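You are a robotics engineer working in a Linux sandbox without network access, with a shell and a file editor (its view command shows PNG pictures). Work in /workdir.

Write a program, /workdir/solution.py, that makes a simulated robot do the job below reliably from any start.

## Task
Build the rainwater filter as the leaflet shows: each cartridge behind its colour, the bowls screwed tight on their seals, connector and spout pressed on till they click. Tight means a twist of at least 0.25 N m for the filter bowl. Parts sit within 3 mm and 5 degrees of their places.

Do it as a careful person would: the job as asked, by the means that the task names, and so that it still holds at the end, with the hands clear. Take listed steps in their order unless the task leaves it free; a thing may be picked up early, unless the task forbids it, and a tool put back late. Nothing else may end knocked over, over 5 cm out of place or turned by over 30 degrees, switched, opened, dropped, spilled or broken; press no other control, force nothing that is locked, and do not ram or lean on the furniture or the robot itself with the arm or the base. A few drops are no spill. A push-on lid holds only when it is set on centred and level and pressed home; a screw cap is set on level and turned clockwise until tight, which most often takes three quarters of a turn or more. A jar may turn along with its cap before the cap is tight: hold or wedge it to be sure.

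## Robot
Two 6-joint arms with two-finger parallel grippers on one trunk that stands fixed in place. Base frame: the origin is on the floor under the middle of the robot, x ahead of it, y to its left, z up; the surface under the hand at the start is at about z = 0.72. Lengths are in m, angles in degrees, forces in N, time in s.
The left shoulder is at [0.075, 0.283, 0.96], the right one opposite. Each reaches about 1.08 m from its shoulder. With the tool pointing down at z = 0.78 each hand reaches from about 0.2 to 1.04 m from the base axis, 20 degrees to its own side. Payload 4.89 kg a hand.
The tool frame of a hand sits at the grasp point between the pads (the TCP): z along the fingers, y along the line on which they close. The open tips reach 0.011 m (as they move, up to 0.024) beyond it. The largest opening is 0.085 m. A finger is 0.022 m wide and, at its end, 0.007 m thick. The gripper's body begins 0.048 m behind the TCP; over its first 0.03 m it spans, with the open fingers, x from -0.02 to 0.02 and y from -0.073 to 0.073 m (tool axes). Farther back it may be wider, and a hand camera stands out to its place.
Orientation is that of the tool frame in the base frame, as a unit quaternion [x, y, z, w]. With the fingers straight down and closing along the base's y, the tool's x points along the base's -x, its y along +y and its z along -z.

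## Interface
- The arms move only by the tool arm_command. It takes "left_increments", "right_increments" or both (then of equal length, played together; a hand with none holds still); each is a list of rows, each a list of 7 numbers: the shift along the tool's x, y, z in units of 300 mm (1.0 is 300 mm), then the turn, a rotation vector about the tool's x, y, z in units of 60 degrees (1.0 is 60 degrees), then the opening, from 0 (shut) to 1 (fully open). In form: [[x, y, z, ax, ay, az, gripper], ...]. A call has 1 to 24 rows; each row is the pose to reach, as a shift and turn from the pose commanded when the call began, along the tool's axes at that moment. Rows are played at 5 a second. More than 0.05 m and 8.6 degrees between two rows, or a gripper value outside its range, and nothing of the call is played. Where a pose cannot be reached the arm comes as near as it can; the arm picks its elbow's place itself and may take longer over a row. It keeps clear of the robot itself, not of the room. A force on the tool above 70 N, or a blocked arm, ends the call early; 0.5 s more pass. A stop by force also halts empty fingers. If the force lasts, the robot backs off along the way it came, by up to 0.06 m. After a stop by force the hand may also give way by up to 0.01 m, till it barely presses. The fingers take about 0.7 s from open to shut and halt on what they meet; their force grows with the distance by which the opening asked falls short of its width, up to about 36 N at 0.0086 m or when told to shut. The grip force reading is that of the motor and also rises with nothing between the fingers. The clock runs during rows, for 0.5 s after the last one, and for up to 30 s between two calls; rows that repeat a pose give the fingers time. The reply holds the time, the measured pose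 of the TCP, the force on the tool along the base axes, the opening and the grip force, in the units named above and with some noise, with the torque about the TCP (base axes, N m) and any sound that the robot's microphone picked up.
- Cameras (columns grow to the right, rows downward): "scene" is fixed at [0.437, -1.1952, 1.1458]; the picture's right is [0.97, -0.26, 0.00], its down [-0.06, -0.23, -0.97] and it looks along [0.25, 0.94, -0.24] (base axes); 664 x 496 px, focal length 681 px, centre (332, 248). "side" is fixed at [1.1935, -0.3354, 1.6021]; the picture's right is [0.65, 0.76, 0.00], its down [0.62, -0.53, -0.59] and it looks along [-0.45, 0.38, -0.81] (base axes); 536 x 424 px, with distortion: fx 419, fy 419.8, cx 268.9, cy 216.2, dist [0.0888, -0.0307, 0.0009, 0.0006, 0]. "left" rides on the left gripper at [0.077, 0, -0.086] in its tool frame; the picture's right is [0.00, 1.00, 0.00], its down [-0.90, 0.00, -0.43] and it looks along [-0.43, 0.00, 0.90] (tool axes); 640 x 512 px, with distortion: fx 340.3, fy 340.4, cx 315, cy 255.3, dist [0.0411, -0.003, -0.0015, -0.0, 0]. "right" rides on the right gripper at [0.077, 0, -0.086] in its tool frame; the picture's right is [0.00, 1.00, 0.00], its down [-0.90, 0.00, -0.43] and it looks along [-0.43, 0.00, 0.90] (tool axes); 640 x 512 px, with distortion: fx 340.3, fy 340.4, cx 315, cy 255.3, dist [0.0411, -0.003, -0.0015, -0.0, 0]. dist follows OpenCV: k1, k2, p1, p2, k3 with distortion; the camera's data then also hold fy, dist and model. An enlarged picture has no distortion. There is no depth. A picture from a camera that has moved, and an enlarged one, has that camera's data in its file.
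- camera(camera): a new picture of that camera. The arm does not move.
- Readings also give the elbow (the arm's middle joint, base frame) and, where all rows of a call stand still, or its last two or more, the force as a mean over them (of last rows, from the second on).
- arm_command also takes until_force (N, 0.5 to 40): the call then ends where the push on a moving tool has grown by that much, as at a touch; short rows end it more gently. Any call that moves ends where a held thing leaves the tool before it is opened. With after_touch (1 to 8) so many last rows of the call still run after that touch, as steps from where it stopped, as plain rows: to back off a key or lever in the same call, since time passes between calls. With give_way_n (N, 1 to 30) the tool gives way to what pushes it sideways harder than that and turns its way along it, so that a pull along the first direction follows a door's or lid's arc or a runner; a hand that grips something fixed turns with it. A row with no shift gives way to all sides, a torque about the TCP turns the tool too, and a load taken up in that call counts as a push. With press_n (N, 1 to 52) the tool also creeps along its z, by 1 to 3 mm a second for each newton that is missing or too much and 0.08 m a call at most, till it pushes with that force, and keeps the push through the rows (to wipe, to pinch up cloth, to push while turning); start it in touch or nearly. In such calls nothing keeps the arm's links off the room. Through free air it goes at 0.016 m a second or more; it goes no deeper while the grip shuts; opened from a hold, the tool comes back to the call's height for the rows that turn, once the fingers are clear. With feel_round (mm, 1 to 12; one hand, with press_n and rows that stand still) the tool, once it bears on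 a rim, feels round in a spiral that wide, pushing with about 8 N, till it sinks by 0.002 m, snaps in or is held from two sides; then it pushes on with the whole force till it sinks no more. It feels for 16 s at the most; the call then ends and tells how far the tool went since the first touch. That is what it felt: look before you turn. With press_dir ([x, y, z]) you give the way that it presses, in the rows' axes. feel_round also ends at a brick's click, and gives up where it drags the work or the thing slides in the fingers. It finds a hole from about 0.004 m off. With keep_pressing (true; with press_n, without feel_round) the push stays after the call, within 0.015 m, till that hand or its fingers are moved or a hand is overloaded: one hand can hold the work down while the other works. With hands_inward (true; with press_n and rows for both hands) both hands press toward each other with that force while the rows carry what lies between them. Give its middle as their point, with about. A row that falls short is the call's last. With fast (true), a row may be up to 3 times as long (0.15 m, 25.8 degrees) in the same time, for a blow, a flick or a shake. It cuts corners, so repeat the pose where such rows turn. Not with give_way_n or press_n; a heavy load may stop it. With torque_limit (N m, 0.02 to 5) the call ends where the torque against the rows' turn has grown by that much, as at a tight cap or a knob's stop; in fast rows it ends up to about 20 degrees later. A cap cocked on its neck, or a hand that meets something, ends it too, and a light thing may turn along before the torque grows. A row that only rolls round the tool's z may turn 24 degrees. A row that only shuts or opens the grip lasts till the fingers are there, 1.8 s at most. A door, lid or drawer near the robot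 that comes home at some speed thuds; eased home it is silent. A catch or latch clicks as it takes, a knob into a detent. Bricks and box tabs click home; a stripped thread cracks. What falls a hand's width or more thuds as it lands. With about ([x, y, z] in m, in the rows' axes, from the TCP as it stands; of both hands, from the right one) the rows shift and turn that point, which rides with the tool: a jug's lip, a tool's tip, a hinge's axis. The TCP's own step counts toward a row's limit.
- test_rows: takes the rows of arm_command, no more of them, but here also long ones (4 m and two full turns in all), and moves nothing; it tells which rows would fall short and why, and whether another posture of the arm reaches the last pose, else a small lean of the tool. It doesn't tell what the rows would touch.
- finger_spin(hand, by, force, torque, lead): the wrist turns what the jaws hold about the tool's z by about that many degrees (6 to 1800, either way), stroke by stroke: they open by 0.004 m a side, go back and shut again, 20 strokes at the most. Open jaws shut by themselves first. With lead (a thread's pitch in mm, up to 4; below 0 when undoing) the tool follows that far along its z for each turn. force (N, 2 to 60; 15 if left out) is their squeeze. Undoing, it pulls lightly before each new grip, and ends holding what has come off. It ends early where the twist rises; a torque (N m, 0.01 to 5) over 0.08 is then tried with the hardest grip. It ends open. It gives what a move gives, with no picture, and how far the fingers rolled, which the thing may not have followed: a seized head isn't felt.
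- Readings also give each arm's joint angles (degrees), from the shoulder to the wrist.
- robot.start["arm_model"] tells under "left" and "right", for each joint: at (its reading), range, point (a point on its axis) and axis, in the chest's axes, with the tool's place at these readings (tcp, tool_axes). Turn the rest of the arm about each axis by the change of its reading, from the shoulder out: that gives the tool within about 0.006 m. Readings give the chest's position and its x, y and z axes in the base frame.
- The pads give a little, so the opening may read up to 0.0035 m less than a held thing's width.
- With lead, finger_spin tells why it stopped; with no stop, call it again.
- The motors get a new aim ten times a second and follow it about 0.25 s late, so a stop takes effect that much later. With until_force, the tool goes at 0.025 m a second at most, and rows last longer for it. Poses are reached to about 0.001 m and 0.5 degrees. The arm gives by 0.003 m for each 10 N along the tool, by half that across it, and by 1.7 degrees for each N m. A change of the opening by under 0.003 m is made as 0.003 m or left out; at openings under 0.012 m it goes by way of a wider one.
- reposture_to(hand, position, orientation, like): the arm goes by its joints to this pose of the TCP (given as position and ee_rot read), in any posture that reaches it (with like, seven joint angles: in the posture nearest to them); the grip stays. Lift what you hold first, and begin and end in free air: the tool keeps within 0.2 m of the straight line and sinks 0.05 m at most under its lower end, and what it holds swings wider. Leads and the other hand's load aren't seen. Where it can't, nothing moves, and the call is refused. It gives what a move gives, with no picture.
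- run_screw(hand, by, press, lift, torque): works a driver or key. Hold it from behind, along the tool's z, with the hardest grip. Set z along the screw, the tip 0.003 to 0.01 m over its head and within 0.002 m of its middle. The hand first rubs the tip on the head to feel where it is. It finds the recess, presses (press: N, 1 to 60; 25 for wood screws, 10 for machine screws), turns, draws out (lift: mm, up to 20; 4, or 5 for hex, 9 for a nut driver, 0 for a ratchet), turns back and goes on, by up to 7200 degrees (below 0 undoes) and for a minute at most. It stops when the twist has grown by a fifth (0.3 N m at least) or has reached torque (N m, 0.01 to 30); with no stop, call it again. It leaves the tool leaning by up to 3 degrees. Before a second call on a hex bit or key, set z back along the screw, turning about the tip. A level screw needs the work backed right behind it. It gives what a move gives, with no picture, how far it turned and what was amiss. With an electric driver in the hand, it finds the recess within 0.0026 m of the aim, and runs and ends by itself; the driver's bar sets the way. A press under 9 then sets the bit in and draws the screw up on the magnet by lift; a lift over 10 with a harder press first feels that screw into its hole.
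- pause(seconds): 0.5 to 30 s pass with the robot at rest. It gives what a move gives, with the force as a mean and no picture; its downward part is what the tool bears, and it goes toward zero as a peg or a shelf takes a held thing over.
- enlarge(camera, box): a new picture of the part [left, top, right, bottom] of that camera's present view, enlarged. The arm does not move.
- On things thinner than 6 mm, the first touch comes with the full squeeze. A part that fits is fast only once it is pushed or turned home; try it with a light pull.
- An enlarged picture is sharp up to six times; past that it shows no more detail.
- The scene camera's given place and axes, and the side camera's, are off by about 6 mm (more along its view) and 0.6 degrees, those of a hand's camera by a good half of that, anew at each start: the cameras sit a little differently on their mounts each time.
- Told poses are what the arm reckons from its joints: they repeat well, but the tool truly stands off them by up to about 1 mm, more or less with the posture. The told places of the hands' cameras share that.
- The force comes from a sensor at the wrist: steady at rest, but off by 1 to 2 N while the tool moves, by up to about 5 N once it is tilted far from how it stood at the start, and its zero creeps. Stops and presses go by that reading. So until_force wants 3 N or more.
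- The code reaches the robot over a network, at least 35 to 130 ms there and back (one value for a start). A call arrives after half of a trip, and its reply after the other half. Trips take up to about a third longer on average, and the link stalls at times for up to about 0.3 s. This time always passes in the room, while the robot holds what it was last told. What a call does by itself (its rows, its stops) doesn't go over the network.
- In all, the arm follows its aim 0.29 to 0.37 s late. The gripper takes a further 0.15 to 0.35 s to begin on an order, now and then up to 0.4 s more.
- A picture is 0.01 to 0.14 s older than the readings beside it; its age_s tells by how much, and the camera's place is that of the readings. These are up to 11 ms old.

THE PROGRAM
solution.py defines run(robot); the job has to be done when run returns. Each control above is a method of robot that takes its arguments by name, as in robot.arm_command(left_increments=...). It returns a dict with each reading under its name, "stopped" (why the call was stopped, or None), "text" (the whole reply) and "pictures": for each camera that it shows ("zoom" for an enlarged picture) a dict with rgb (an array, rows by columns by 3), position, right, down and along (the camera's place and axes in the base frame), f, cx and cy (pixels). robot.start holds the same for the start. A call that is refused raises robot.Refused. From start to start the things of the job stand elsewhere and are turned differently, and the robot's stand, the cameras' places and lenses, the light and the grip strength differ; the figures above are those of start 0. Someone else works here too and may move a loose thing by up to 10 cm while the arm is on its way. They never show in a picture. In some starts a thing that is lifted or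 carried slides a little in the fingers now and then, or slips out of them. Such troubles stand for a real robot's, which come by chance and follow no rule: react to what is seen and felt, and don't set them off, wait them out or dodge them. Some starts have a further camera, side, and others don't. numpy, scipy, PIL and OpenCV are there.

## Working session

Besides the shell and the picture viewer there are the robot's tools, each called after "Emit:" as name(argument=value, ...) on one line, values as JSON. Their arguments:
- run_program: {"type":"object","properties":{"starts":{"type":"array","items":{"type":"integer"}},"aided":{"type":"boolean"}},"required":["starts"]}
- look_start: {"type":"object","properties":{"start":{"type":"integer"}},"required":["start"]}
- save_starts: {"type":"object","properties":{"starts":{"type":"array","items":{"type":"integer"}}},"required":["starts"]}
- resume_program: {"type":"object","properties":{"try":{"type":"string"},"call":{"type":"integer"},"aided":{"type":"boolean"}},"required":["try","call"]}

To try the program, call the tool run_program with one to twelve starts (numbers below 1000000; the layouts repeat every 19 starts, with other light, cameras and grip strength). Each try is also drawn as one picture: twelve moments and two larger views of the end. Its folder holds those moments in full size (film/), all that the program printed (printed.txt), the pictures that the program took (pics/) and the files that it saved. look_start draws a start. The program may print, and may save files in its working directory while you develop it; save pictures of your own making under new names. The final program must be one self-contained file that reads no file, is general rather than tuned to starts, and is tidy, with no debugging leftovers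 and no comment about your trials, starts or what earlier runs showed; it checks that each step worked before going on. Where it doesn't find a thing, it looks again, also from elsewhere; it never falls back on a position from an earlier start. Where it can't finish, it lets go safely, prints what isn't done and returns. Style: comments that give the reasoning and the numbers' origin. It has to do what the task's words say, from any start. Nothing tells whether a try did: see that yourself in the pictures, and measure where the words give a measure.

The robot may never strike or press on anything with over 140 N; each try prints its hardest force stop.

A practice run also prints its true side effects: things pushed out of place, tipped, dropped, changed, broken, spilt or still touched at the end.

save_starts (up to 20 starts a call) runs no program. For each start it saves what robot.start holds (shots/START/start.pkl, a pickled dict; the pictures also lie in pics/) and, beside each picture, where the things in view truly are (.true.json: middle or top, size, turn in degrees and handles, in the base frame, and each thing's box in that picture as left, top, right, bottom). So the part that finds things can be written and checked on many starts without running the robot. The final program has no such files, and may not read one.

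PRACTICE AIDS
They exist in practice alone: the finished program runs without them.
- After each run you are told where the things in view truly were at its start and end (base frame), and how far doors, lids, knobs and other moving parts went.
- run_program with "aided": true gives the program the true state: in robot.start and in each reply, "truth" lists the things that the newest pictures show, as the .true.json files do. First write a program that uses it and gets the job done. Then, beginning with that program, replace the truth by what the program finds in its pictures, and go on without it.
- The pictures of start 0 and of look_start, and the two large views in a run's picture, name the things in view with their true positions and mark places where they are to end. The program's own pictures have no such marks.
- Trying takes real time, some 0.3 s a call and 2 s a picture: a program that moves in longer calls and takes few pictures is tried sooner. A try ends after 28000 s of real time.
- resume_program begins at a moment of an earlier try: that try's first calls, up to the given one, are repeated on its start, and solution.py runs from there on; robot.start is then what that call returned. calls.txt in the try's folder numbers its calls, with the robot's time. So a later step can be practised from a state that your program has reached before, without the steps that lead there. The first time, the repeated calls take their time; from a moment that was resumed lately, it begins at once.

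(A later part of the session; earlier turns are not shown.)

```bash
cd /workdir; cat src/g_hand.py src/h_plan.py
```

```text
# ---------------------------------------------------------------------------------------------
# One arm with its gripper and camera
# ---------------------------------------------------------------------------------------------

def paced(path, step, degrees=7.5):
    """Rows along a dense path, within the limits of 50 mm and 8.6 degrees a row, with a gentle start and end."""
    distances, angles = gap(path[:-1], path[1:])
    progress = np.r_[0, np.cumsum(np.maximum(distances / step, angles / degrees))]
    count = max(1, int(np.ceil(progress[-1])))
    shares = np.r_[np.arange(count) + 0.5, count] / count if count > 2 else np.arange(1, count + 1) / count
    return path[np.r_[np.searchsorted(progress, shares[:-1] * progress[-1]), -1].astype(int)]


def straight(A, B):
    return blend(A, B, np.linspace(0, 1, 300))


class Hand:
    """Rows are relative to the commanded pose, which no reply tells: aim keeps track of it."""

    def __init__(self, robot, side):
        self.robot, self.side, self.reply = robot, side, robot.start
        self.arm = Linkage(robot.start["arm_model"][side], np.array(robot.start["chest position"]))
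        self.aim, self.opening = self.measured, self.width
        self.mount = inverse(self.measured) @ View(robot.start["pictures"][side]).T
        self.fix, self.tint = np.eye(4), None
        self.load, self.hold = None, None  # the thing in the fingers, and its pose in the tool's frame

    def reading(self, name):
        return np.array(self.reply[f"{self.side}_{name}"])

    @property
    def measured(self):
        return pose(self.reading("position"), Rotation.from_quat(self.reading("ee_rot")).as_matrix())

    @property
    def width(self):
        return float(self.reading("width"))

    def play(self, poses, opening=None, **options):
        """Plays poses as rows. Tells whether a touch or a twist, as asked for in the options, ended them."""
        self.opening = self.opening if opening is None else opening
        for chunk in np.array_split(poses, -(-len(poses) // 24)):
            steps = inverse(self.aim) @ chunk
            turns = Rotation.from_matrix(steps[:, :3, :3]).as_rotvec(degrees=True)
            for before, vector in zip(turns, turns[1:]):
                if before @ vector < -90 ** 2:  # past half a turn the vector must grow on, not flip
                    vector -= 360 * unit(vector)
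            rows = np.c_[steps[:, :3, 3] / 0.3, turns / 60, np.full(len(chunk), min(self.opening / 0.085, 1))]
            try:
                self.reply = self.robot.arm_command(**{f"{self.side}_increments": rows.tolist()}, **options)
            except self.robot.Refused as refusal:
                raise Trouble(f"a move was refused: {refusal}")
            stopped = self.reply["stopped"] or ""
            distance, angle = gap(chunk[-1], self.measured)
            astray = (distance > 0.015 or angle > 5) and "press_n" not in options  # more than the arm's lag explains
            self.aim = self.measured if stopped or astray or "press_n" in options else chunk[-1]
            if self.load:
                self.load.T = self.measured @ self.hold
                if self.width < 2.5 * MM or "left the tool" in stopped:
                    self.load.sure, self.load = False, None
                    raise Trouble("it slipped out of the fingers")
            if "asked" in stopped:
                return True
            if stopped or astray:
                raise Trouble(stopped or "the arm fell short")
        return False

    def settle(self, rows, opening=None):
        """Plays rows that end in free air and waits for the arm. Its small standing error then drops out of later moves."""
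        self.play(np.r_[rows, rows[[-1, -1]]], opening)
        self.aim = self.measured

    def line(self, T, opening=None, step=0.025):
        self.settle(paced(straight(self.aim, T), step), opening)

    def feel(self, T, force=4):
        """Goes straight to a pose, slowly. Tells whether it touched something first."""
        rows = paced(straight(self.aim, T), 4 * MM, 2)
        return self.play(np.r_[rows, rows[[-1]]], until_force=force)

    def grip(self, opening):
        self.play(self.aim[None], opening)
        self.play(self.aim[None])  # the fingers begin up to 0.75 s late

    def snap(self, centre=None, radius=None):
        """A picture, or an enlarged one of a ball in view."""
        tool = self.measured
        if centre is None:
            picture = self.robot.camera(camera=self.side)["pictures"][self.side]
        else:
            lens = View(self.robot.start["pictures"][self.side])
            lens.T = tool @ self.mount
            half = lens.size / lens.size[1] * lens.focal * radius / np.linalg.norm(centre - lens.eye)
            corners = np.clip(np.clip(lens.project(centre), half, lens.size - half) + [-half, half], 0, lens.size)
            picture = self.robot.enlarge(camera=self.side, box=corners.astype(int).ravel().tolist())["pictures"]["zoom"]
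        view = View(picture, gripper_shape(self.width).at(tool))
        # The picture's axes are told more finely than the tool's, but its place has an error of its own:
        # so the camera is hung on the tool's position, which is what the fingers go by.
        view.T[:3, 3] = tool[:3, 3] + view.T[:3, :3] @ self.mount[:3, :3].T @ self.mount[:3, 3]
        view.T, view.side = view.T @ self.fix, self.side
        if self.tint is not None:
            view.balance(self.tint)
        return view


# ---------------------------------------------------------------------------------------------
# Keeping clear
# ---------------------------------------------------------------------------------------------

AMPLE = 0.02  # clearances are not measured beyond this


class Body:
    """Points on something that moves, each with the margin that it needs, grouped in cells for a quick first check."""

    def __init__(self, points, margins):
        cells, index = np.unique(np.round(points / 0.025), axis=0, return_inverse=True)
        self.points, self.margins, self.centres, self.index = points, margins, cells * 0.025, index.ravel()

    def clearance(self, T, scene, bare=False):
        close = scene.distances(carry(T, self.centres)) < 0.03 + AMPLE  # half a cell's diagonal and the largest margin
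        near = close.any(0)[self.index]
        distances = scene[close.any(1)].distances(carry(T, self.points[near])) - (0 if bare else self.margins[near])
        return distances.min(initial=AMPLE)


@functools.cache
def hand_body(millimetres):
    """The gripper at an opening, with its camera. The fingertips may come to 0.5 mm of things, its back to 8 mm."""
    shape = join(gripper_shape(millimetres * MM), box([30, 104], [-20, 20], [-122, -97], "hand"), box([68, 104], [-20, 20], [-97, -76], "hand"))
    fine, coarse = shape.skin(4 * MM)[0], shape.skin(9 * MM)[0]
    points = np.r_[fine[fine[:, 2] > -0.015], coarse[coarse[:, 2] <= -0.015]]
    return Body(points, np.interp((tip_reach(millimetres * MM) - points[:, 2]) / MM, [0, 20, 70, 120], [0.5, 1.5, 4, 8]) * MM)


@functools.cache
def part_body(kind):
    points = SHAPES[kind].skin(6 * MM)[0]
    return Body(points, np.full(len(points), MM))


class Room:
    """What one hand has to keep clear of. Nothing is known of the furniture round the table (its railing stands
    0.3 m higher than the top), so below that height the arm stays within 0.1 m of the things and the robot."""

    def __init__(self, hand, scene, ground):
        self.hand, self.scene, self.fence = hand, scene, ConvexHull(ground[:, :2]).equations

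    def clearance(self, poses, opening, load=None):
        """For each pose how far the arm, the hand and a load (its kind and hold) stay from things, beyond their margins."""
        arm, body = self.hand.arm, hand_body(round(opening / MM))
        poses = np.reshape(poses, (-1, 4, 4))
        places = arm.joints(arm.angles(poses))[0]
        # Balls of 70 mm cover the forearm and the wrist's housings.
        balls = np.concatenate([places[:, 2:], places[:, 1:2] + np.array([[0.4], [0.6], [0.8]]) * (places[:, 2:3] - places[:, 1:2]),
                                backed(poses, 0.18)[:, None, :3, 3]], axis=1)
        result = self.scene.distances(balls.reshape(-1, 3)).min(0).reshape(len(poses), -1).min(1) - 0.07
        points = np.concatenate([balls, carry(poses, body.centres)], axis=1)
        inside = 0.1 - (points[..., :2] @ self.fence[:, :2].T + self.fence[:, 2]).max(-1)
        result = np.minimum(result, np.maximum(inside, points[..., 2] - TABLE - 0.33).min(1))
        for i, T in enumerate(poses):
            result[i] = min(result[i], body.clearance(T, self.scene), part_body(load[0]).clearance(T @ load[1], self.scene) if load else AMPLE)
        return result

    def raised(self, T, height):
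        """The pose at no less than this height, moved toward or away from the shoulder as far as reach demands."""
        outward = unit((T[:3, 3] - self.hand.arm.foot) * [1, 1, 0])
        shifts = np.array(sorted(np.arange(-0.2, 0.1, 0.01), key=abs))[:, None] * outward + max(0, height - T[2, 3]) * EZ
        poses = shifted(T, shifts)
        return poses[np.argmax(self.hand.arm.slack(poses) > 2)] if height > T[2, 3] else T

    def route(self, goal, opening, load=None):
        """The lowest clear way, as legs: up, across by the joints (which keeps within their ranges) and down."""
        arm, start = self.hand.arm, self.hand.aim

        def across(A, B):
            a, b = arm.angles(A), arm.angles(B)
            path = arm.joints(a + np.linspace(0, 1, 900)[:, None] * (b - a))[1]
            return np.r_[A[None], path[1:-1], B[None]]

        ends = self.clearance([start, goal], opening, load) - MM
        for detour, height in itertools.product((False, True), np.arange(TABLE, TABLE + 0.5, 0.04)):
            A, B = self.raised(start, height), self.raised(goal, height)
            stops = [A, self.raised(ready_pose(arm), height), B] if detour else [A, B]
            legs = [straight(start, A), *map(across, stops, stops[1:]), straight(B, goal)]
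            legs = [leg for leg in legs if max(gap(leg[0], leg[-1]) / np.array([MM / 5, 0.1])) > 1] or legs[:1]
            samples = np.concatenate([paced(leg, 0.015, 5) for leg in legs])
            # The arm cuts corners, so it needs room; near its ends the way may be as tight as they are.
            needed = np.minimum(0.75 * AMPLE, np.min([min(end, 0) + 0.12 * gap(T, samples)[0] for end, T in zip(ends, (start, goal))], axis=0))
            order = np.argsort(np.arange(len(samples)) % 7, kind="stable")  # a way that is blocked then fails early
            if arm.slack(samples).min() > min(0, arm.slack(start)) - 2 and all(
                    self.clearance(samples[i], opening, load)[0] >= needed[i] for i in order):
                return legs
        raise Trouble("there is no clear way")


def ready_pose(arm):
    """Drawn in and high up before its own shoulder, an arm is out of the other's way."""
    return pose(arm.foot + [0.36, 0.03 * np.sign(arm.foot[1]), 0.19], pointing(0, 10))


# ---------------------------------------------------------------------------------------------
# Ways to take hold of a part
# ---------------------------------------------------------------------------------------------

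Grip = namedtuple("Grip", "T width opening cost")  # the tool's pose in the part's frame; costs are on a scale of degrees
ROUND = np.arange(0, 360, 15)


def grips_at(place, width, opening, azimuths, leans, bites, cost=0):
    """Grips on a round piece that runs along the place's z. A bite is how far (mm) the tips reach past the place."""
    return [Grip(backed(place @ pose(rotation=pointing(azimuth, lean)), tip_reach(width * MM) - bite * MM),
                 width * MM, opening * MM, cost + 1.5 * (bites[0] - bite))
            for azimuth, lean, bite in itertools.product(azimuths, leans, bites)]


@functools.cache
def grips(kind):
    at = lambda height: pose([0, 0, height * MM])
    slight, steep = (0, 8, -8, 16, -16, 24, -24, 32, -32), (45, -45, -60, -75, -90)
    if kind == "seal":
        # By its wall, so that it stays round; flat pads on the curved wall stand 7 mm apart, 26.5 mm from its middle.
        return [grip for azimuth in ROUND for grip in
                grips_at(turn(EZ, azimuth) @ pose([0, 26.5 * MM, 2.5 * MM]), 7, 15, (0, 180), slight[:5], (4, 1.6))]
    if kind == "bowl":
        return grips_at(at(107), 58, 72, ROUND, slight, (9,)) + grips_at(at(90), 56, 72, ROUND, steep, (9,), 10)
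    if kind == "connector":
        # By the barb, with the tips just over the nut: that shoulder then takes the push, which friction would not.
        return grips_at(at(48), 12, 28, ROUND, slight, (6, 4, 2)) + grips_at(at(31), 25, 40, ROUND, steep, (7,), 30)
    if kind == "spout":
        # From above with the arch between the fingers, or from the side as it lies. The arch hides the socket from a
        # camera on its side. Grips on the arch only serve to pull it out of a tight spot.
        sides = [side + off for side in (90, 270) for off in (0, -12, 12, -24, 24)]
        arch = SHAPES["spout"].frames[-7:]
        return ([grip for height in (72, 78, 84) for azimuth in (0, 180) for grip in
                 grips_at(at(height), 9, 24, [azimuth], slight, (9,), azimuth / 12)]
                + [grip for height in (42, 47, 53, 62, 72, 82, 92) for grip in
                   grips_at(at(height), 9, 22, sides, (35, 45, 55, -45, -60, -75, -90), (7, 4, 1.5), height / 10)]
                + [grip for place in arch for grip in grips_at(place, 9, 22, ROUND, (90, -90), (5, 3.5), 20)])
    return grips_at(at(86), 39, 56, ROUND, slight, (13,)) + grips_at(at(75), 39, 56, ROUND, steep, (11,), 10)


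@functools.cache
def sound(kind, index, pressed):
    """Whether the shut hand meets the part with its pads alone; for a push, also whether it catches on the
    part within 12 mm of sliding, as the pads hold 16 to 22 N only."""
    grip = grips(kind)[index]
    body = hand_body(round(grip.width / MM) + 2)
    return body.clearance(grip.T, SHAPES[kind], bare=True) > -0.3 * MM and (
        not pressed or body.clearance(shifted(grip.T, -0.012 * EZ), SHAPES[kind], bare=True) < -0.5 * MM)
```

```bash
cd /workdir; cat src/i_bench.py
```

```text
# ---------------------------------------------------------------------------------------------
# What is known of the table, and how it is kept up to date
# ---------------------------------------------------------------------------------------------

# Large and plain things come first, since what has been found explains away its share of the pictures.
INVENTORY = ("base", "leaflet", "seal", "seal", "seal", "rest", "bowl", "bowl", "bowl",
             "blue cartridge", "black cartridge", "white cartridge", "connector", "stand", "spout")
AIDS = ("leaflet", "rest", "stand")  # these only matter as obstacles
LEVELS = {"seal": (0, 13, 29.5), "spout": (12,)}  # mm at which a thing may sit level: on the rest, the base, the stand
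FOUND, GONE = 0.34, 0.22  # a thing rates 0.4 to 0.8 where it is, and a false match under 0.3


class Thing:
    def __init__(self, kind):
        self.kind, self.T = kind, None
        self.sure = False  # whether it is still where it was last seen
        self.seat = None  # its pose on the base, once it sits there
        self.views = []  # the last close pictures of it where it now is
        self.turned = 0  # how far a bowl has been screwed on

    @property
    def shape(self):
        return SHAPES[self.kind].at(self.T)

    @property
    def middle(self):
        return carry(self.T, part_body(self.kind).points).mean(0)


def stances(kind):
    """The ways in which a thing can rest, each with the headings to try. A part that has fallen lies on its side."""
    at = lambda height, R=np.eye(3): pose([0, 0, TABLE + height * MM], R)
    if kind == "spout":  # flat, or propped up at either end
        return [(at(height, spin(EX, side * slope)), np.arange(0, 360, 8))
                for side in (-1, 1) for height, slope in ((12, 93), (24, 99), (10, 76))]
    headings = {"base": np.arange(0, 180, 4), "rest": np.arange(0, 180, 4), "leaflet": np.arange(0, 360, 5)}.get(kind, [0])
    lying = [] if kind in ("base", "seal", *AIDS) else [(at(SHAPES[kind].halves[0, 0] / MM, spin(EX, 90)), np.arange(0, 360, 12))]
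    return [(at(height), headings) for height in LEVELS.get(kind, (0,))] + lying


def refine(kind, T, others, views, tolerance):
    """The fitted pose and its rating. A thing is taken to sit level, unless a free pose fits clearly better."""
    shape, results = SHAPES[kind], []
    middle = pose(carry(T, part_body(kind).points).mean(0))
    level = min((TABLE + height * MM for height in LEVELS.get(kind, (0,))), key=lambda z: abs(z - T[2, 3]))
    if tilt_of(T) < 15 and abs(level - T[2, 3]) < 6 * MM:
        flat = pose([*T[:2, 3], level], spin(EZ, heading(T[:3, 0])))
        swivel = 5 * (kind in ("base", "spout", "rest", "leaflet"))
        # The base's height is left a little free, since the arm's own height is only good to 1 mm.
        found, quality, _ = fit(shape, flat, twists(flat, (10, 10, 0.7 * (kind == "base")), (0, 0, swivel)), others, views, tolerance)
        results.append((quality + 0.07, quality, found))
    if not results or kind == "seal":
        found, quality, _ = fit(shape, T, twists(middle, (10, 10, 6), (10, 10, 10 * (kind == "spout" or tilt_of(T) > 45))),
                                others, views, tolerance)
        results.append((quality, quality, found))
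    _, quality, T = max(results, key=lambda result: result[0])
    return T, quality * np.sqrt(agreement(shape.at(T), others, views)[0])


class Bench:
    """The two hands and all things on the table."""

    def __init__(self, robot):
        self.hands = [Hand(robot, side) for side in HANDS]
        self.hand = None  # the one at work; the other waits in its ready pose
        self.things = [Thing(kind) for kind in INVENTORY]
        self.base = self.things[0]
        self.starts = np.array([hand.aim[:3, 3] for hand in self.hands])

    def scene(self, *without):
        return join(SHAPES["seal"][:0], *(thing.shape for thing in self.things if thing.sure and thing not in without))

    def footprint(self):
        """Points that are known to be over the table."""
        return np.concatenate([carry(thing.T, part_body(thing.kind).centres) for thing in self.things if thing.T is not None] or [self.starts])

    def room(self, hand, *without):
        feet = np.array([each.arm.foot for each in self.hands])
        x, y, z = feet[0] / MM
        # The table, the robot's cross-beam 160 mm under its shoulders, the shoulders and the other arm.
        solids = [box([-2000, 2000], [-2000, 2000], [600, TABLE / MM], "wood"),
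                  box([x - 120, x + 120], [-y - 140, y + 140], [z - 220, z - 160], "hand"),
                  *(rod(foot / MM - 160 * EZ, foot / MM + 70 * EZ, 150, "hand") for foot in feet)]
        for other in self.hands:
            if other is not hand:
                waiting = other.aim if self.hand in (None, hand) else ready_pose(other.arm)
                joints = np.r_[other.arm.joints(other.arm.angles(waiting))[0], [waiting[:3, 3]]] / MM
                solids += [rod(a, b, 170, "hand") for a, b in zip(joints, joints[1:])]
        return Room(hand, join(self.scene(hand.load, *without), *solids), np.r_[self.footprint(), self.starts, feet])

    # Getting about

    def travel(self, hand, goal, opening=None):
        if self.hand not in (None, hand):
            self.park()
        self.hand = hand
        opening = hand.opening if opening is None else opening
        room, load = self.room(hand), hand.load and (hand.load.kind, hand.hold)
        width = hand.width if hand.load else opening
        if opening != hand.opening and room.clearance(hand.aim, width)[0] < AMPLE / 2:  # the fingers need room to move
            self.travel(hand, room.raised(hand.aim, hand.aim[2, 3] + 0.08))
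        legs = room.route(goal, width, load)
        hand.settle(np.concatenate([paced(leg, 0.03 if load else 0.04) for leg in legs]), opening)

    def park(self):
        self.travel(self.hand, ready_pose(self.hand.arm))

    def look(self, centre, distance, toward=None, lean=0):
        """A picture of a place from a distance, by the hand that gets nearest to the wanted bearing and lean."""
        choices = []
        for hand in self.hands:
            bearing = heading(centre - hand.arm.foot) if toward is None else toward
            options = grid(bearing + ROUND, (-20, -10, 0, 10, 20, 30, 40), (1, 1.3))
            axes = pointing(options[:, 0], options[:, 1])
            poses = pose(centre - (axes @ (hand.mount[:3, 3] + distance * options[:, 2:] * hand.mount[:3, 2])[..., None])[..., 0], axes)
            costs = abs(wrap(options[:, 0] - bearing)) + abs(options[:, 1] - lean) + 40 * options[:, 2] + 30 * (hand is not self.hand)
            room = self.room(hand)
            choices += [(cost, room, T) for cost, T, slack in zip(costs, poses, hand.arm.slack(poses)) if slack > 3 and hand.tint is not None]
        for _, room, T in sorted(choices, key=lambda choice: choice[0]):
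            if room.clearance(T, 0.085)[0] > 0.9 * AMPLE:
                self.travel(room.hand, T, 0.085)
                return room.hand.snap()
        raise Trouble("no hand can look there")

    # Finding things

    def survey(self):
        """Each hand calibrates its camera over the spot where it started; those pictures also show the table."""
        views = []
        self.hand = self.hands[1]
        for hand, spot in zip(self.hands, 0.8 * self.starts + 0.2 * self.starts[::-1]):
            own = []
            # Rolls and leans of the tool make a fault in the camera's mount show as a shift of the grain.
            for roll, lean, height in ((-85, 0, 0.3), (0, 0, 0.3), (85, 0, 0.3), (30, 25, 0.3), (-30, -15, 0.38), (0, 15, 0.46)):
                low = pose([*spot[:2], TABLE], pointing(heading(spot) + roll, lean))
                self.travel(hand, self.room(hand).raised(low, TABLE + height), 0.085)
                own.append(hand.snap())
            fix, tint, matches = calibrate(own, spot + 0.08 * unit(spot * [1, 1, 0]))
            if matches < 100:
                print(f"the {hand.side} camera could not be calibrated, so that hand rests")
                continue
            hand.fix, hand.tint = fix, tint
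            for view in own:
                view.balance(tint)
            views += own
        middle = self.starts.mean(0) * [1, 1, 0]
        middle += 0.15 * unit(middle) + TABLE * EZ
        across = np.cross(EZ, unit(middle * [1, 1, 0]))
        for offset in (None, -0.25, 0.25, 0, -0.4, 0.4):
            if offset is not None:
                views.append(self.look(middle + offset * across, 0.5))
            for thing in self.things[:-1]:
                if not thing.sure:
                    self.find(thing, views, middle, 0.7)
            if all(thing.sure for thing in self.things[:-1]):
                break
        # Chrome is hard to make out from afar: the spout is sought from close by, beginning at its stand.
        stand, spout = self.things[-2:]
        spout.T = pose(stand.middle if stand.sure else middle)

    def find(self, thing, views, centre, radius):
        """Seeks a thing in pictures, among the things that are known."""
        kind, others = thing.kind, self.scene(thing)
        guesses = [T for _, T in candidates(SHAPES[kind], stances(kind), others, views, centre, radius)[:40]]
        if kind == "spout" and self.things[-2].sure:
            upright = self.things[-2].T @ pose([0, 0, 0.012]) @ turn(EZ, np.arange(0, 360, 10))
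            guesses[:0] = sorted(upright, key=lambda T: -agreement(SHAPES[kind].at(T), others, views)[0])[:2]
        points = part_body(kind).points
        overlap = lambda T: (others.distances(carry(T, points[::5])).min(0, initial=1) < -2 * MM).mean()
        results = []
        for T in [T for T in guesses if overlap(T) < 0.3][:8 if kind == "spout" else 3]:
            worth = [showing(others, view, carry(T, points[::20])).mean() ** 2 / np.linalg.norm(T[:3, 3] - view.eye) for view in views]
            best = [views[i] for i in np.argsort(worth)[::-1][:4]]
            T, rating = refine(kind, T, others, best, 0.012)
            twin = any(other.sure and other is not thing and other.kind == kind and np.linalg.norm(other.T[:3, 3] - T[:3, 3]) < 0.02
                       for other in self.things)
            if rating > FOUND and overlap(T) < 0.1 and not twin and agreement(SHAPES[kind].at(T), others, best)[1] > 40:
                results.append((rating, T, best))
        if results:
            _, T, best = max(results, key=lambda result: result[0])
            self.update(thing, T)
            thing.sure, thing.views = True, best[:2]
        return thing.sure

    def seek(self, thing):
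        """Looks for a thing round where it was last, from more and more sides, then farther off."""
        middle = self.footprint().mean(0)
        centre = (middle if thing.T is None else thing.T[:3, 3]) * [1, 1, 0] + TABLE * EZ
        bearing, views = heading(centre), []
        for turned, distance, share in ((-45, 0.3, 0), (45, 0.3, 0), (0, 0.4, 0), (90, 0.3, 0), (-90, 0.3, 0), (0, 0.55, 0.5), (0, 0.6, 1)):
            place = centre + share * (middle - centre) * [1, 1, 0]
            views.append(self.look(place, distance, bearing + turned))
            if len(views) > 1 and self.find(thing, views, place, distance - 0.1):
                return
        raise Trouble(f"the {thing.kind} is not to be seen")

    def catch_up(self):
        """Finds again whatever is no longer where it was."""
        for thing in self.things:
            if not thing.sure and thing.T is not None:
                try:
                    self.seek(thing)
                except Trouble:
                    thing.T = None  # if it is needed, it will be sought all over the table

    # Measuring things

    def update(self, thing, T):
        thing.T = T
        for part in self.things:
            if part.seat is not None and thing is self.base:
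                part.T = T @ part.seat

    def measure(self, thing, view):
        """Brings a thing's pose up to date, together with its last pictures if it has not moved since."""
        others = self.scene(thing)
        T, rating = refine(thing.kind, thing.T, others, [view], 6 * MM)
        if rating < GONE:
            thing.sure = False
            raise Trouble(f"the {thing.kind} is not where it was")
        still = gap(T, thing.T)[0] < 4 * MM
        thing.views = [old for old in thing.views[:2] if still and old.side == view.side]
        thing.views.insert(0, view)
        self.update(thing, refine(thing.kind, T, others, thing.views, 2 * MM)[0] if len(thing.views) > 1 else T)

    def review(self, view, *without):
        """Someone else may move things: those in plain view are checked."""
        for thing in self.things:
            if thing.sure and thing.seat is None and thing not in without:
                others, points = self.scene(thing), carry(thing.T, part_body(thing.kind).points[::5])
                if showing(others, view, points).mean() > 0.8 and refine(thing.kind, thing.T, others, [view], 5 * MM)[1] < GONE:
                    thing.sure = False
        if any(not thing.sure and thing.T is not None for thing in self.things):
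            raise Trouble("something has been moved")

    def read_labels(self):
        """The colours before the necks, from the inlet on. Seen from the labels' side the inlet is on the left."""
        base, colours = self.base, {"white": "white", "blue": "navy", "black": "black"}
        patch = grid(np.linspace(-28, 28, 15), [-50], np.linspace(9, 22, 5)) * MM
        ends = [base.T, base.T @ turn(EZ, 180)]
        ends.sort(key=lambda T: -T[:3, 1] @ T[:3, 3])  # the side toward the robot first
        for T in ends * 2:
            view = self.look(carry(T, patch).mean(0), 0.3, heading(T[:3, 1]), 20)
            before = base.T
            self.measure(base, view)
            T = base.T @ inverse(before) @ T
            points = [carry(T, patch + x * MM * EX) for x in NECKS]
            seen = [sample(view.colours, view.project(p))[showing(self.scene(), view, p)] for p in points]
            shares = [{name: likeness(c, [list(PAINTS).index(paint)]).sum() / (len(c) + 5) for name, paint in colours.items()} for c in seen]
            order = max(itertools.permutations(colours), key=lambda order: sum(share[name] for share, name in zip(shares, order)))
            if all(share[name] > 0.3 for share, name in zip(shares, order) if name != "white"):
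                self.update(base, T)
                return order
        raise Trouble("the labels on the base can't be read")
```

```bash
cd /workdir; cat src/j_job.py
```

```text
# ---------------------------------------------------------------------------------------------
# The job
# ---------------------------------------------------------------------------------------------

# A goal is a pose on the base or on the table, and the way of getting there. All heights are over that pose:
# where the part is let go, and where it comes clear of the neck, peg, cartridge or stub that it goes onto.
Goal = namedtuple("Goal", "T on_base way release entry")
Plan = namedtuple("Plan", "cost part goal hand grip spin")
HOVER, NEAR, RETREAT = 0.1, 0.045, 0.07  # how far back the hand looks twice before it grips, and after it lets go
PITCH, THREAD = 3 * MM, 1080  # a bowl sinks 3 mm a turn and meets its seal after three turns
TIGHT = 0.42  # N m: well over the 0.25 that are asked, given a reading that is good to 0.05


def seat(x, z, way, release, entry):
    return Goal(pose([x * MM, 0, z * MM]), True, way, release * MM, entry * MM)


def on_table(T):
    return Goal(T, False, "set", 0, 0.02)


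def strain(arm, poses):
    """What poses (..., k) that follow each other cost: a leaning tool, a rolled wrist and joints near their limits."""
    slack = arm.slack(poses).min(-1)
    cost = 180 - tilt_of(poses[..., 0, :, :]) + abs(arm.angles(poses[..., 0, :, :])[..., 5]) / 15 + 2 * np.maximum(10 - slack, 0)
    return np.where(slack > 0, cost, np.inf)


class Job(Bench):
    def __init__(self, robot):
        super().__init__(robot)
        self.shunned = []  # tool poses at which something went wrong, so that a new attempt is a different one

    def where(self, goal):
        return self.base.T @ goal.T if goal.on_base else goal.T

    # Planning

    def plan(self, part, start, goal, bound=np.inf):
        """The best hand and grip to bring a part from a pose to a goal, if there is one that costs less than the bound."""
        table = grips(part.kind)
        G = np.array([grip.T for grip in table])
        spins = turn(EZ, [0] if part.kind == "spout" else ROUND)
        picks, places = start @ G, (self.where(goal) @ spins)[:, None] @ G
        low, high = goal.release, goal.entry + 0.02
        sinking = -8 * MM * (goal.way == "press")  # the fingers may slide that far under the push
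        picks = np.stack([picks, backed(picks, NEAR / 2), backed(picks, NEAR), backed(picks, HOVER), shifted(picks, 0.04 * EZ)], -3)
        places = np.stack([shifted(places, height * EZ) for height in (low + sinking, (low + high) / 2, high)]
                          + [backed(shifted(places, low * EZ), RETREAT)], -3)
        best = None
        for hand in sorted((hand for hand in self.hands if hand.tint is not None), key=lambda hand: hand is not self.hand):
            whole, room = self.room(hand), self.room(hand, part)
            whole.scene = join(room.scene, SHAPES[part.kind].at(start))
            costs = strain(hand.arm, picks) + 1.5 * strain(hand.arm, places) + [grip.cost for grip in table] + 15 * (hand is not self.hand)
            for T in self.shunned:
                for poses in (picks[..., 0, :, :], places[..., 0, :, :]):
                    distance, angle = gap(T, poses)
                    costs = costs + 25 * ((distance < 0.03) & (angle < 25))
            known = {}

            def extra(poses, grip, load, target):
                """The cost of passing close to things, or of not seeing the target."""
                key = (np.round(poses[0], 4) + 0).tobytes(), grip.opening
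                if key not in known:
                    clear = (room if load else whole).clearance(poses[0], grip.opening)[0]
                    if clear > 0:
                        clear = min(clear, (room if load else whole).clearance(poses[1:4], grip.opening).min() + MM,
                                    room.clearance(poses[0], grip.width)[0], room.clearance(poses[2], grip.width, load)[0] + MM)
                    eye = (poses[2] @ hand.mount)[:3, 3]
                    hidden = room.scene.cast(eye, unit(target - eye)[None])[0][0] < np.linalg.norm(target - eye) - 0.025
                    known[key] = 3 * max(0, 6 - clear / MM) + 10 * hidden if clear > 0 else np.inf
                return known[key]

            for flat in np.argsort(costs, axis=None):
                s, g = divmod(flat, len(table))
                cost, grip = costs[s, g], table[g]
                if cost >= bound:
                    break
                if sound(part.kind, g, goal.way == "press"):
                    cost += extra(picks[g], grip, None, picks[g, 0, :3, 3])
                    if cost < bound:
                        cost += extra(places[s, g], grip, (part.kind, inverse(grip.T)), self.where(goal)[:3, 3])
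                    if cost < bound:
                        bound, best = cost, Plan(cost, part, goal, hand, grip, spins[s])
        return best

    def clearings(self, part, stance, headings):
        """Free places on the table for a part, those nearest to it first."""
        ground, others = self.footprint(), self.scene(part)
        edges = ConvexHull(ground[:, :2]).equations
        spots = grid(*(np.arange(low, high, 0.04) for low, high in zip(ground.min(0)[:2], ground.max(0)[:2])), [0])
        poses = (pose(spots)[:, None] @ turn(EZ, headings) @ stance).reshape(-1, 4, 4)
        points, free = part_body(part.kind).centres, []
        for T in sorted(poses, key=lambda T: np.linalg.norm(T[:3, 3] - part.T[:3, 3])):
            placed = carry(T, points)
            apart = all(gap(T, other)[0] > 0.1 or gap(T, other)[1] > 20 for other in free)
            if apart and (placed[:, :2] @ edges[:, :2].T + edges[:, 2]).max() < 0 and others.distances(placed).min() > 0.025:
                free.append(T)
                yield on_table(T)

    def waysides(self, part):
        """Where a part can be put in order to take a better hold of it, or to have it out of the way."""
        if part.kind != "spout":
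            yield from itertools.islice(self.clearings(part, pose(TABLE * EZ), [0]), 12)
        elif tilt_of(part.T) > 45:
            # It lies as it would by itself, on its socket and its arch, and keeps the same side up.
            lying = pose((TABLE + 0.0125) * EZ, spin(EX, np.sign(part.T[2, 1]) * 93.5))
            yield from itertools.islice(self.clearings(part, lying, ROUND[::2]), 36)

    def choose(self, kind, goal):
        """The next move toward a goal: straight there if that can be done, else by way of another place."""
        parts = [thing for thing in self.things if thing.kind == kind and thing.seat is None]
        if not any(part.sure for part in parts):
            self.seek(parts[0])
        parts = [part for part in parts if part.sure]
        best = None
        for part in parts:
            if not self.lying_on(part):
                best = self.plan(part, part.T, goal, best.cost if best else np.inf) or best
        if best:
            return best
        for part in parts:
            for burden in self.lying_on(part):
                for stop in self.waysides(burden):
                    if best := self.plan(burden, burden.T, stop):
                        return best
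            # The spout can also stand on its outlet, not yet pressed, while the hand changes its grip.
            turned = [goal._replace(T=goal.T @ turn(EZ, side * angle), way="slide") for angle in range(0, 121, 20)
                      for side in (1, -1) if kind == "spout" and tilt_of(part.T) > 45]
            stops = turned + list(self.waysides(part))
            for stop in stops:
                if self.plan(part, shifted(self.where(stop), stop.release * EZ), goal) and (best := self.plan(part, part.T, stop)):
                    return best
            for stop in stops[len(turned):]:
                if best := self.plan(part, part.T, stop):
                    return best
        raise Trouble("no hand can bring it there")

    def lying_on(self, part):
        """The loose parts that would be lifted along with this one."""
        points = carry(part.T, part_body(part.kind).points)
        above = np.concatenate([points + height * EZ for height in (0.006, 0.012, 0.018)])
        return [thing for thing in self.things[1:] if thing.sure and thing.seat is None and thing is not part and thing.kind not in AIDS
                and thing.shape.distances(above).min() < min(-MM, thing.shape.distances(points - 0.006 * EZ).min())]

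    # Taking and bringing

    def take(self, plan):
        """The part is measured twice on the way in, and must still be there before the fingers shut."""
        part, hand, grip, planned = plan.part, plan.hand, plan.grip, plan.part.T
        self.travel(hand, backed(part.T @ grip.T, HOVER), grip.opening)
        view = hand.snap()
        self.measure(part, view)
        self.review(view, part)
        hand.line(backed(part.T @ grip.T, NEAR))
        self.measure(part, hand.snap())
        distance, angle = gap(planned, part.T)
        if distance > 8 * MM or angle > 10 or self.room(hand).clearance(part.T @ grip.T, grip.opening)[0] < -1.5 * MM:
            raise Trouble("it lies otherwise than was thought")
        hand.line(backed(part.T @ grip.T, NEAR - 5 * MM))
        if hand.feel(part.T @ grip.T) and gap(hand.measured, part.T @ grip.T)[0] > 2.5 * MM:
            self.shunned.append(part.T @ grip.T)
            raise Trouble("the fingers touched something on the way in")
        view = hand.snap()
        share, points = agreement(part.shape, self.scene(part), [view])
        if points > 20 and share < 0.3:
            part.sure = False
            raise Trouble(f"the {part.kind} is not between the fingers")
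        hand.grip(0)
        if not -4 * MM < hand.width - grip.width < 3 * MM or hand.width < 3 * MM:
            self.shunned.append(part.T @ grip.T)
            hand.grip(grip.opening)
            part.sure = False
            raise Trouble("the fingers did not close on it")
        # The shutting fingers have centred the part between them.
        off = (inverse(hand.measured) @ part.T @ grip.T)[1, 3]
        hand.load, hand.hold = part, pose([0, -off, 0]) @ inverse(hand.measured) @ part.T
        part.views = []
        hand.line(shifted(hand.aim, 0.04 * EZ), step=0.015)

    def measure_hold(self, hand, view):
        """A part may have slid along the pads or swung between them; across them it can't move."""
        part = hand.load
        pads = backed(hand.measured, -0.015)
        shape, others = SHAPES[part.kind], self.scene(part)
        freedom = twists(pads, (2, 0.3, 2), (0.3, 1.5, 0.3))
        if part.kind == "spout":
            freedom = np.r_[freedom, twists(part.T, (0, 0, 0), (0, 0, 3))]
        T, quality, weight = fit(shape, part.T, freedom, others, [view], 5 * MM)
        if weight > 15 and quality > GONE:
            part.T, hand.hold = T, inverse(hand.measured) @ T

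    def bring(self, plan, attempts=3):
        part, goal, hand = plan.part, plan.goal, plan.hand
        target = lambda height: shifted(self.where(goal) @ plan.spin @ inverse(hand.hold), height * EZ)
        for attempt in range(attempts):
            self.travel(hand, target(goal.entry + 0.02))
            view = hand.snap()
            if goal.on_base:
                self.measure(self.base, view)
            self.measure_hold(hand, view if part.kind not in ("connector", "spout") else hand.snap(part.T[:3, 3] + 0.03 * EZ, 0.05))
            hand.line(target(goal.entry + 0.008))
            if self.lower(hand, goal, target):
                break
            hand.line(target(goal.entry + 0.02), step=0.01)
        else:
            self.shunned.append(target(0))
            raise Trouble("it does not go on")
        hand.load = None
        hand.grip(plan.grip.opening)
        hand.line(backed(hand.aim, RETREAT), step=0.015)
        self.check_seat(part, goal, plan.spin, hand.snap())

    def lower(self, hand, goal, target):
        """Tells whether the part went down to where it is let go."""
        left = lambda: hand.measured[2, 3] - target(0)[2, 3]
        if goal.way in ("press", "slide"):
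            return self.slide_on(hand, goal, target, left) and (goal.way == "slide" or self.press_home(hand, left))
        # A seal is let go just over the neck, where the inner finger leaves room, and drops round it.
        hand.feel(target(goal.release - 4 * MM * (goal.way != "drop")))
        return left() < goal.release + 4 * MM

    def press(self, hand, force, rows, **options):
        down = (hand.aim[:3, :3].T @ -EZ).tolist()
        hand.play(hand.aim[None].repeat(rows, 0), press_n=force, press_dir=down, **options)

    def slide_on(self, hand, goal, target, left):
        """A socket finds its stub from 1 mm off. If it stops on the rim it is lifted and tried nearby, first along
        the camera's line of sight, where the measurement is least sure."""
        ahead = unit((hand.aim @ hand.mount)[:3, 2] * [1, 1, 0])
        for forward, aside in ((0, 0), (1, 0), (-1, 0), (0, 1), (0, -1), (2, 0), (-2, 0), (1, 1), (-1, -1), (1, -1), (-1, 1)):
            shift = 1.2 * MM * (forward * ahead + aside * np.cross(EZ, ahead))
            hand.line(shifted(target(goal.entry + 4 * MM), shift), step=0.005)
            hand.feel(shifted(target(goal.release - 2 * MM), shift))
            if left() > goal.release + 4 * MM:
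                self.press(hand, 7, 8)
            if left() < goal.release + 4 * MM:
                return True
            hand.line(shifted(hand.aim, (goal.entry + 4 * MM - left()) * EZ), step=0.005)
        return False

    def press_home(self, hand, left):
        """Push fits take up to 24 N. The click tells that one is home; if none is heard, a light pull must."""
        for force in (28, 34, 40):
            self.press(hand, force, 14)
            if any(sound in self.heard(hand) for sound in ("snap", "click")):
                return True
        return hand.feel(shifted(hand.aim, 6 * MM * EZ), 5)

    @staticmethod
    def heard(hand):
        return " ".join(line for line in hand.reply["text"].splitlines() if "heard" in line)

    def check_seat(self, part, goal, spin, view):
        """Measures a part that has been let go, and counts it as mounted if it is within the task's 3 mm and 5 degrees."""
        rests = goal.release if goal.way in ("screw", "slide") else 0
        expected = shifted(self.where(goal) @ spin, rests * EZ)
        part.T = expected
        if not goal.on_base:
            return self.measure(part, view)
        freedom = twists(pose(part.middle), (2, 2, 2), (4, 4, 4 * (part.kind == "spout")))
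        T, quality, _ = fit(SHAPES[part.kind], expected, freedom, self.scene(part), [view], 5 * MM)
        distance, angle = gap(T, expected)
        if goal.way == "slide":
            return
        if quality < GONE or distance > 3 * MM or angle > 5:
            part.sure = False
            raise Trouble("it does not sit in its place")
        part.seat = inverse(self.base.T) @ expected

    # Screwing

    def plan_strokes(self, bowl):
        """The hand and grip that can turn a bowl farthest at a time, where such a stroke begins, and its angle."""
        angles, options = np.arange(0, -720, -6), []
        for hand, lean in itertools.product((hand for hand in self.hands if hand.tint is not None), (0, 8, -8, 16, -16, 24, -24)):
            grip = grips_at(pose([0, 0, 0.107]), 58, 68, [0], [lean], [9])[0]
            poses = bowl.T @ turn(EZ, angles[:60]) @ grip.T
            free = np.minimum(hand.arm.slack(poses), hand.arm.slack(backed(poses, NEAR))) > 1
            lowest = shifted(poses[free], -PITCH * (THREAD - bowl.turned) / 360 * EZ)
            if free.any():
                free[free] = self.room(hand, bowl).clearance(lowest, grip.opening) > 0
            run = 0
            for i, is_free in enumerate(np.r_[free, free]):
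                run = min(run + 1, 56) * is_free
                sweep = 6 * (run - 1)
                options.append((sweep / (1 + abs(lean) / 10) * (1 if hand is self.hand else 0.6), hand, grip, angles[i] + sweep, sweep))
        _, hand, grip, first, sweep = max(options, key=lambda option: option[0])
        if sweep < 30:
            raise Trouble("no hand has room to turn it")
        return hand, grip, first, sweep

    def screw(self, bowl):
        hand, grip, first, sweep = self.plan_strokes(bowl)
        start = lambda: bowl.T @ turn(EZ, first) @ grip.T
        quick = 23 if tilt_of(grip.T) > 179 else 7.5  # only a pure roll may take 24 degrees a row

        def stroke(angle, pace, pitch=PITCH, **options):
            """Turns the hand clockwise about the bowl's axis, sinking with the thread."""
            angles = np.linspace(0, angle, int(np.ceil(abs(angle) / pace)) + 1)[1:]
            before = hand.aim @ inverse(grip.T)
            poses = before @ pose(-pitch / 360 * angles[:, None] * EZ, spin(EZ, -angles)) @ grip.T
            stopped = hand.play(np.r_[poses, poses[[-1]]], **options)
            done = angle + wrap(-heading((inverse(before) @ hand.measured @ inverse(grip.T))[:3, 0]) - angle)
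            done -= 360 * (done > angle + 10)
            if pitch:
                bowl.turned += done
                bowl.seat = shifted(bowl.seat, -pitch * done / 360 * EZ)
                self.update(self.base, self.base.T)
            return stopped, done

        def regrip(back):
            """Gives the torque's reading with the fingers open."""
            hand.grip(grip.opening)
            if back:
                stroke(-back, quick, 0)
            hand.line(start())
            zero = hand.reading("torque")[2]
            hand.grip(0)
            if abs(hand.width - grip.width) > 4 * MM:
                raise Trouble("the fingers did not close on it")
            return zero

        self.travel(hand, backed(start(), NEAR), grip.opening)
        self.measure(self.base, hand.snap())
        if hand.feel(start()):
            raise Trouble("the fingers touched something on the way in")
        used, snug = 0, False
        regrip(0)
        while not snug:
            if bowl.turned > THREAD + 540:
                raise Trouble("its thread does not bite")
            if used > sweep - 15:
                regrip(used)
                used = 0
            # A stop takes 0.3 s and the twist rises by 0.07 N m a degree, so the last quarter turn is made slowly.
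            free = THREAD - 90 - bowl.turned
            angle, pace = (min(sweep - used, free), quick) if free > 10 else (min(sweep - used, 66), 3)
            snug, done = stroke(angle, pace, torque_limit=0.15 if pace == 3 else 0.25)
            used += done
        zero = regrip(used)
        for _ in range(min(20, sweep // 2)):
            stroke(1.5, 1)
            if hand.reading("torque")[2] - zero > TIGHT:
                break
        else:
            raise Trouble("the twist does not rise")
        hand.grip(grip.opening)
        hand.line(backed(hand.aim, NEAR))
        if bowl.turned < THREAD - 180:
            raise Trouble("it jammed before it reached its seal")

    # The steps

    def recover(self, plan):
        """Leaves the hand empty and clear of things; a part still held goes back to where it came from."""
        hand = self.hand
        if hand.load:
            self.bring(plan._replace(goal=on_table(self.origin), spin=np.eye(4)), 1)
        if hand.aim[2, 3] < TABLE + 0.25:
            if hand.opening < hand.width + 3 * MM and hand.width > 3 * MM:
                hand.grip(hand.width + 0.01)
            back = backed(hand.aim, 0.04)
            hand.line(back if hand.arm.slack(back) > 0 else self.room(hand).raised(hand.aim, hand.aim[2, 3] + 0.04), step=0.015)

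    def mount(self, kind, goal):
        part = plan = None
        for _ in range(9):
            try:
                if part is None:
                    self.catch_up()
                    plan = self.choose(kind, goal)
                    self.origin = plan.part.T
                    self.take(plan)
                    self.bring(plan)
                    part = plan.part if plan.goal is goal else None
                if part:
                    if goal.way == "screw":
                        self.screw(part)
                    return
            except Trouble as trouble:
                print(f"{kind}: {trouble}")
                try:
                    self.recover(plan)
                except Trouble as second:
                    print(f"{kind}: {second}")
        raise Trouble(f"the {kind} could not be fitted")

    def steps(self, colours):
        """The leaflet's steps. Within each the far necks come first, so that no hand leans over what it has just built."""
        necks = sorted(zip(NECKS, colours), key=lambda neck: -np.linalg.norm(carry(self.base.T, neck[0] * MM * EX[None])))
        return ([(f"the seal at the {colour} label", "seal", seat(x, 29.5, "drop", 21, 40)) for x, colour in necks]
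                + [(f"the {colour} cartridge", f"{colour} cartridge", seat(x, 48, "set", 0, 20)) for x, colour in necks]
                + [(f"the bowl at the {colour} label", "bowl", seat(x, 35, "screw", 9, 113)) for x, colour in necks]
                + [("the hose connector", "connector", seat(-PORT, 35, "press", 4, 18)), ("the spout", "spout", seat(PORT, 35, "press", 4, 18))])


def run(robot):
    job = Job(robot)
    undone = ["the whole filter"]
    try:
        job.survey()
        if not job.base.sure:
            job.seek(job.base)
        steps = job.steps(job.read_labels())
        undone = [name for name, _, _ in steps]
        for name, kind, goal in steps:
            job.mount(kind, goal)
            undone.remove(name)
    except Trouble as trouble:
        print(f"giving up: {trouble}")
    try:
        job.park()
    except Trouble as trouble:
        print(f"the hand stays where it is: {trouble}")
    print("not done: " + ", ".join(undone) if undone else "the filter is built")
```

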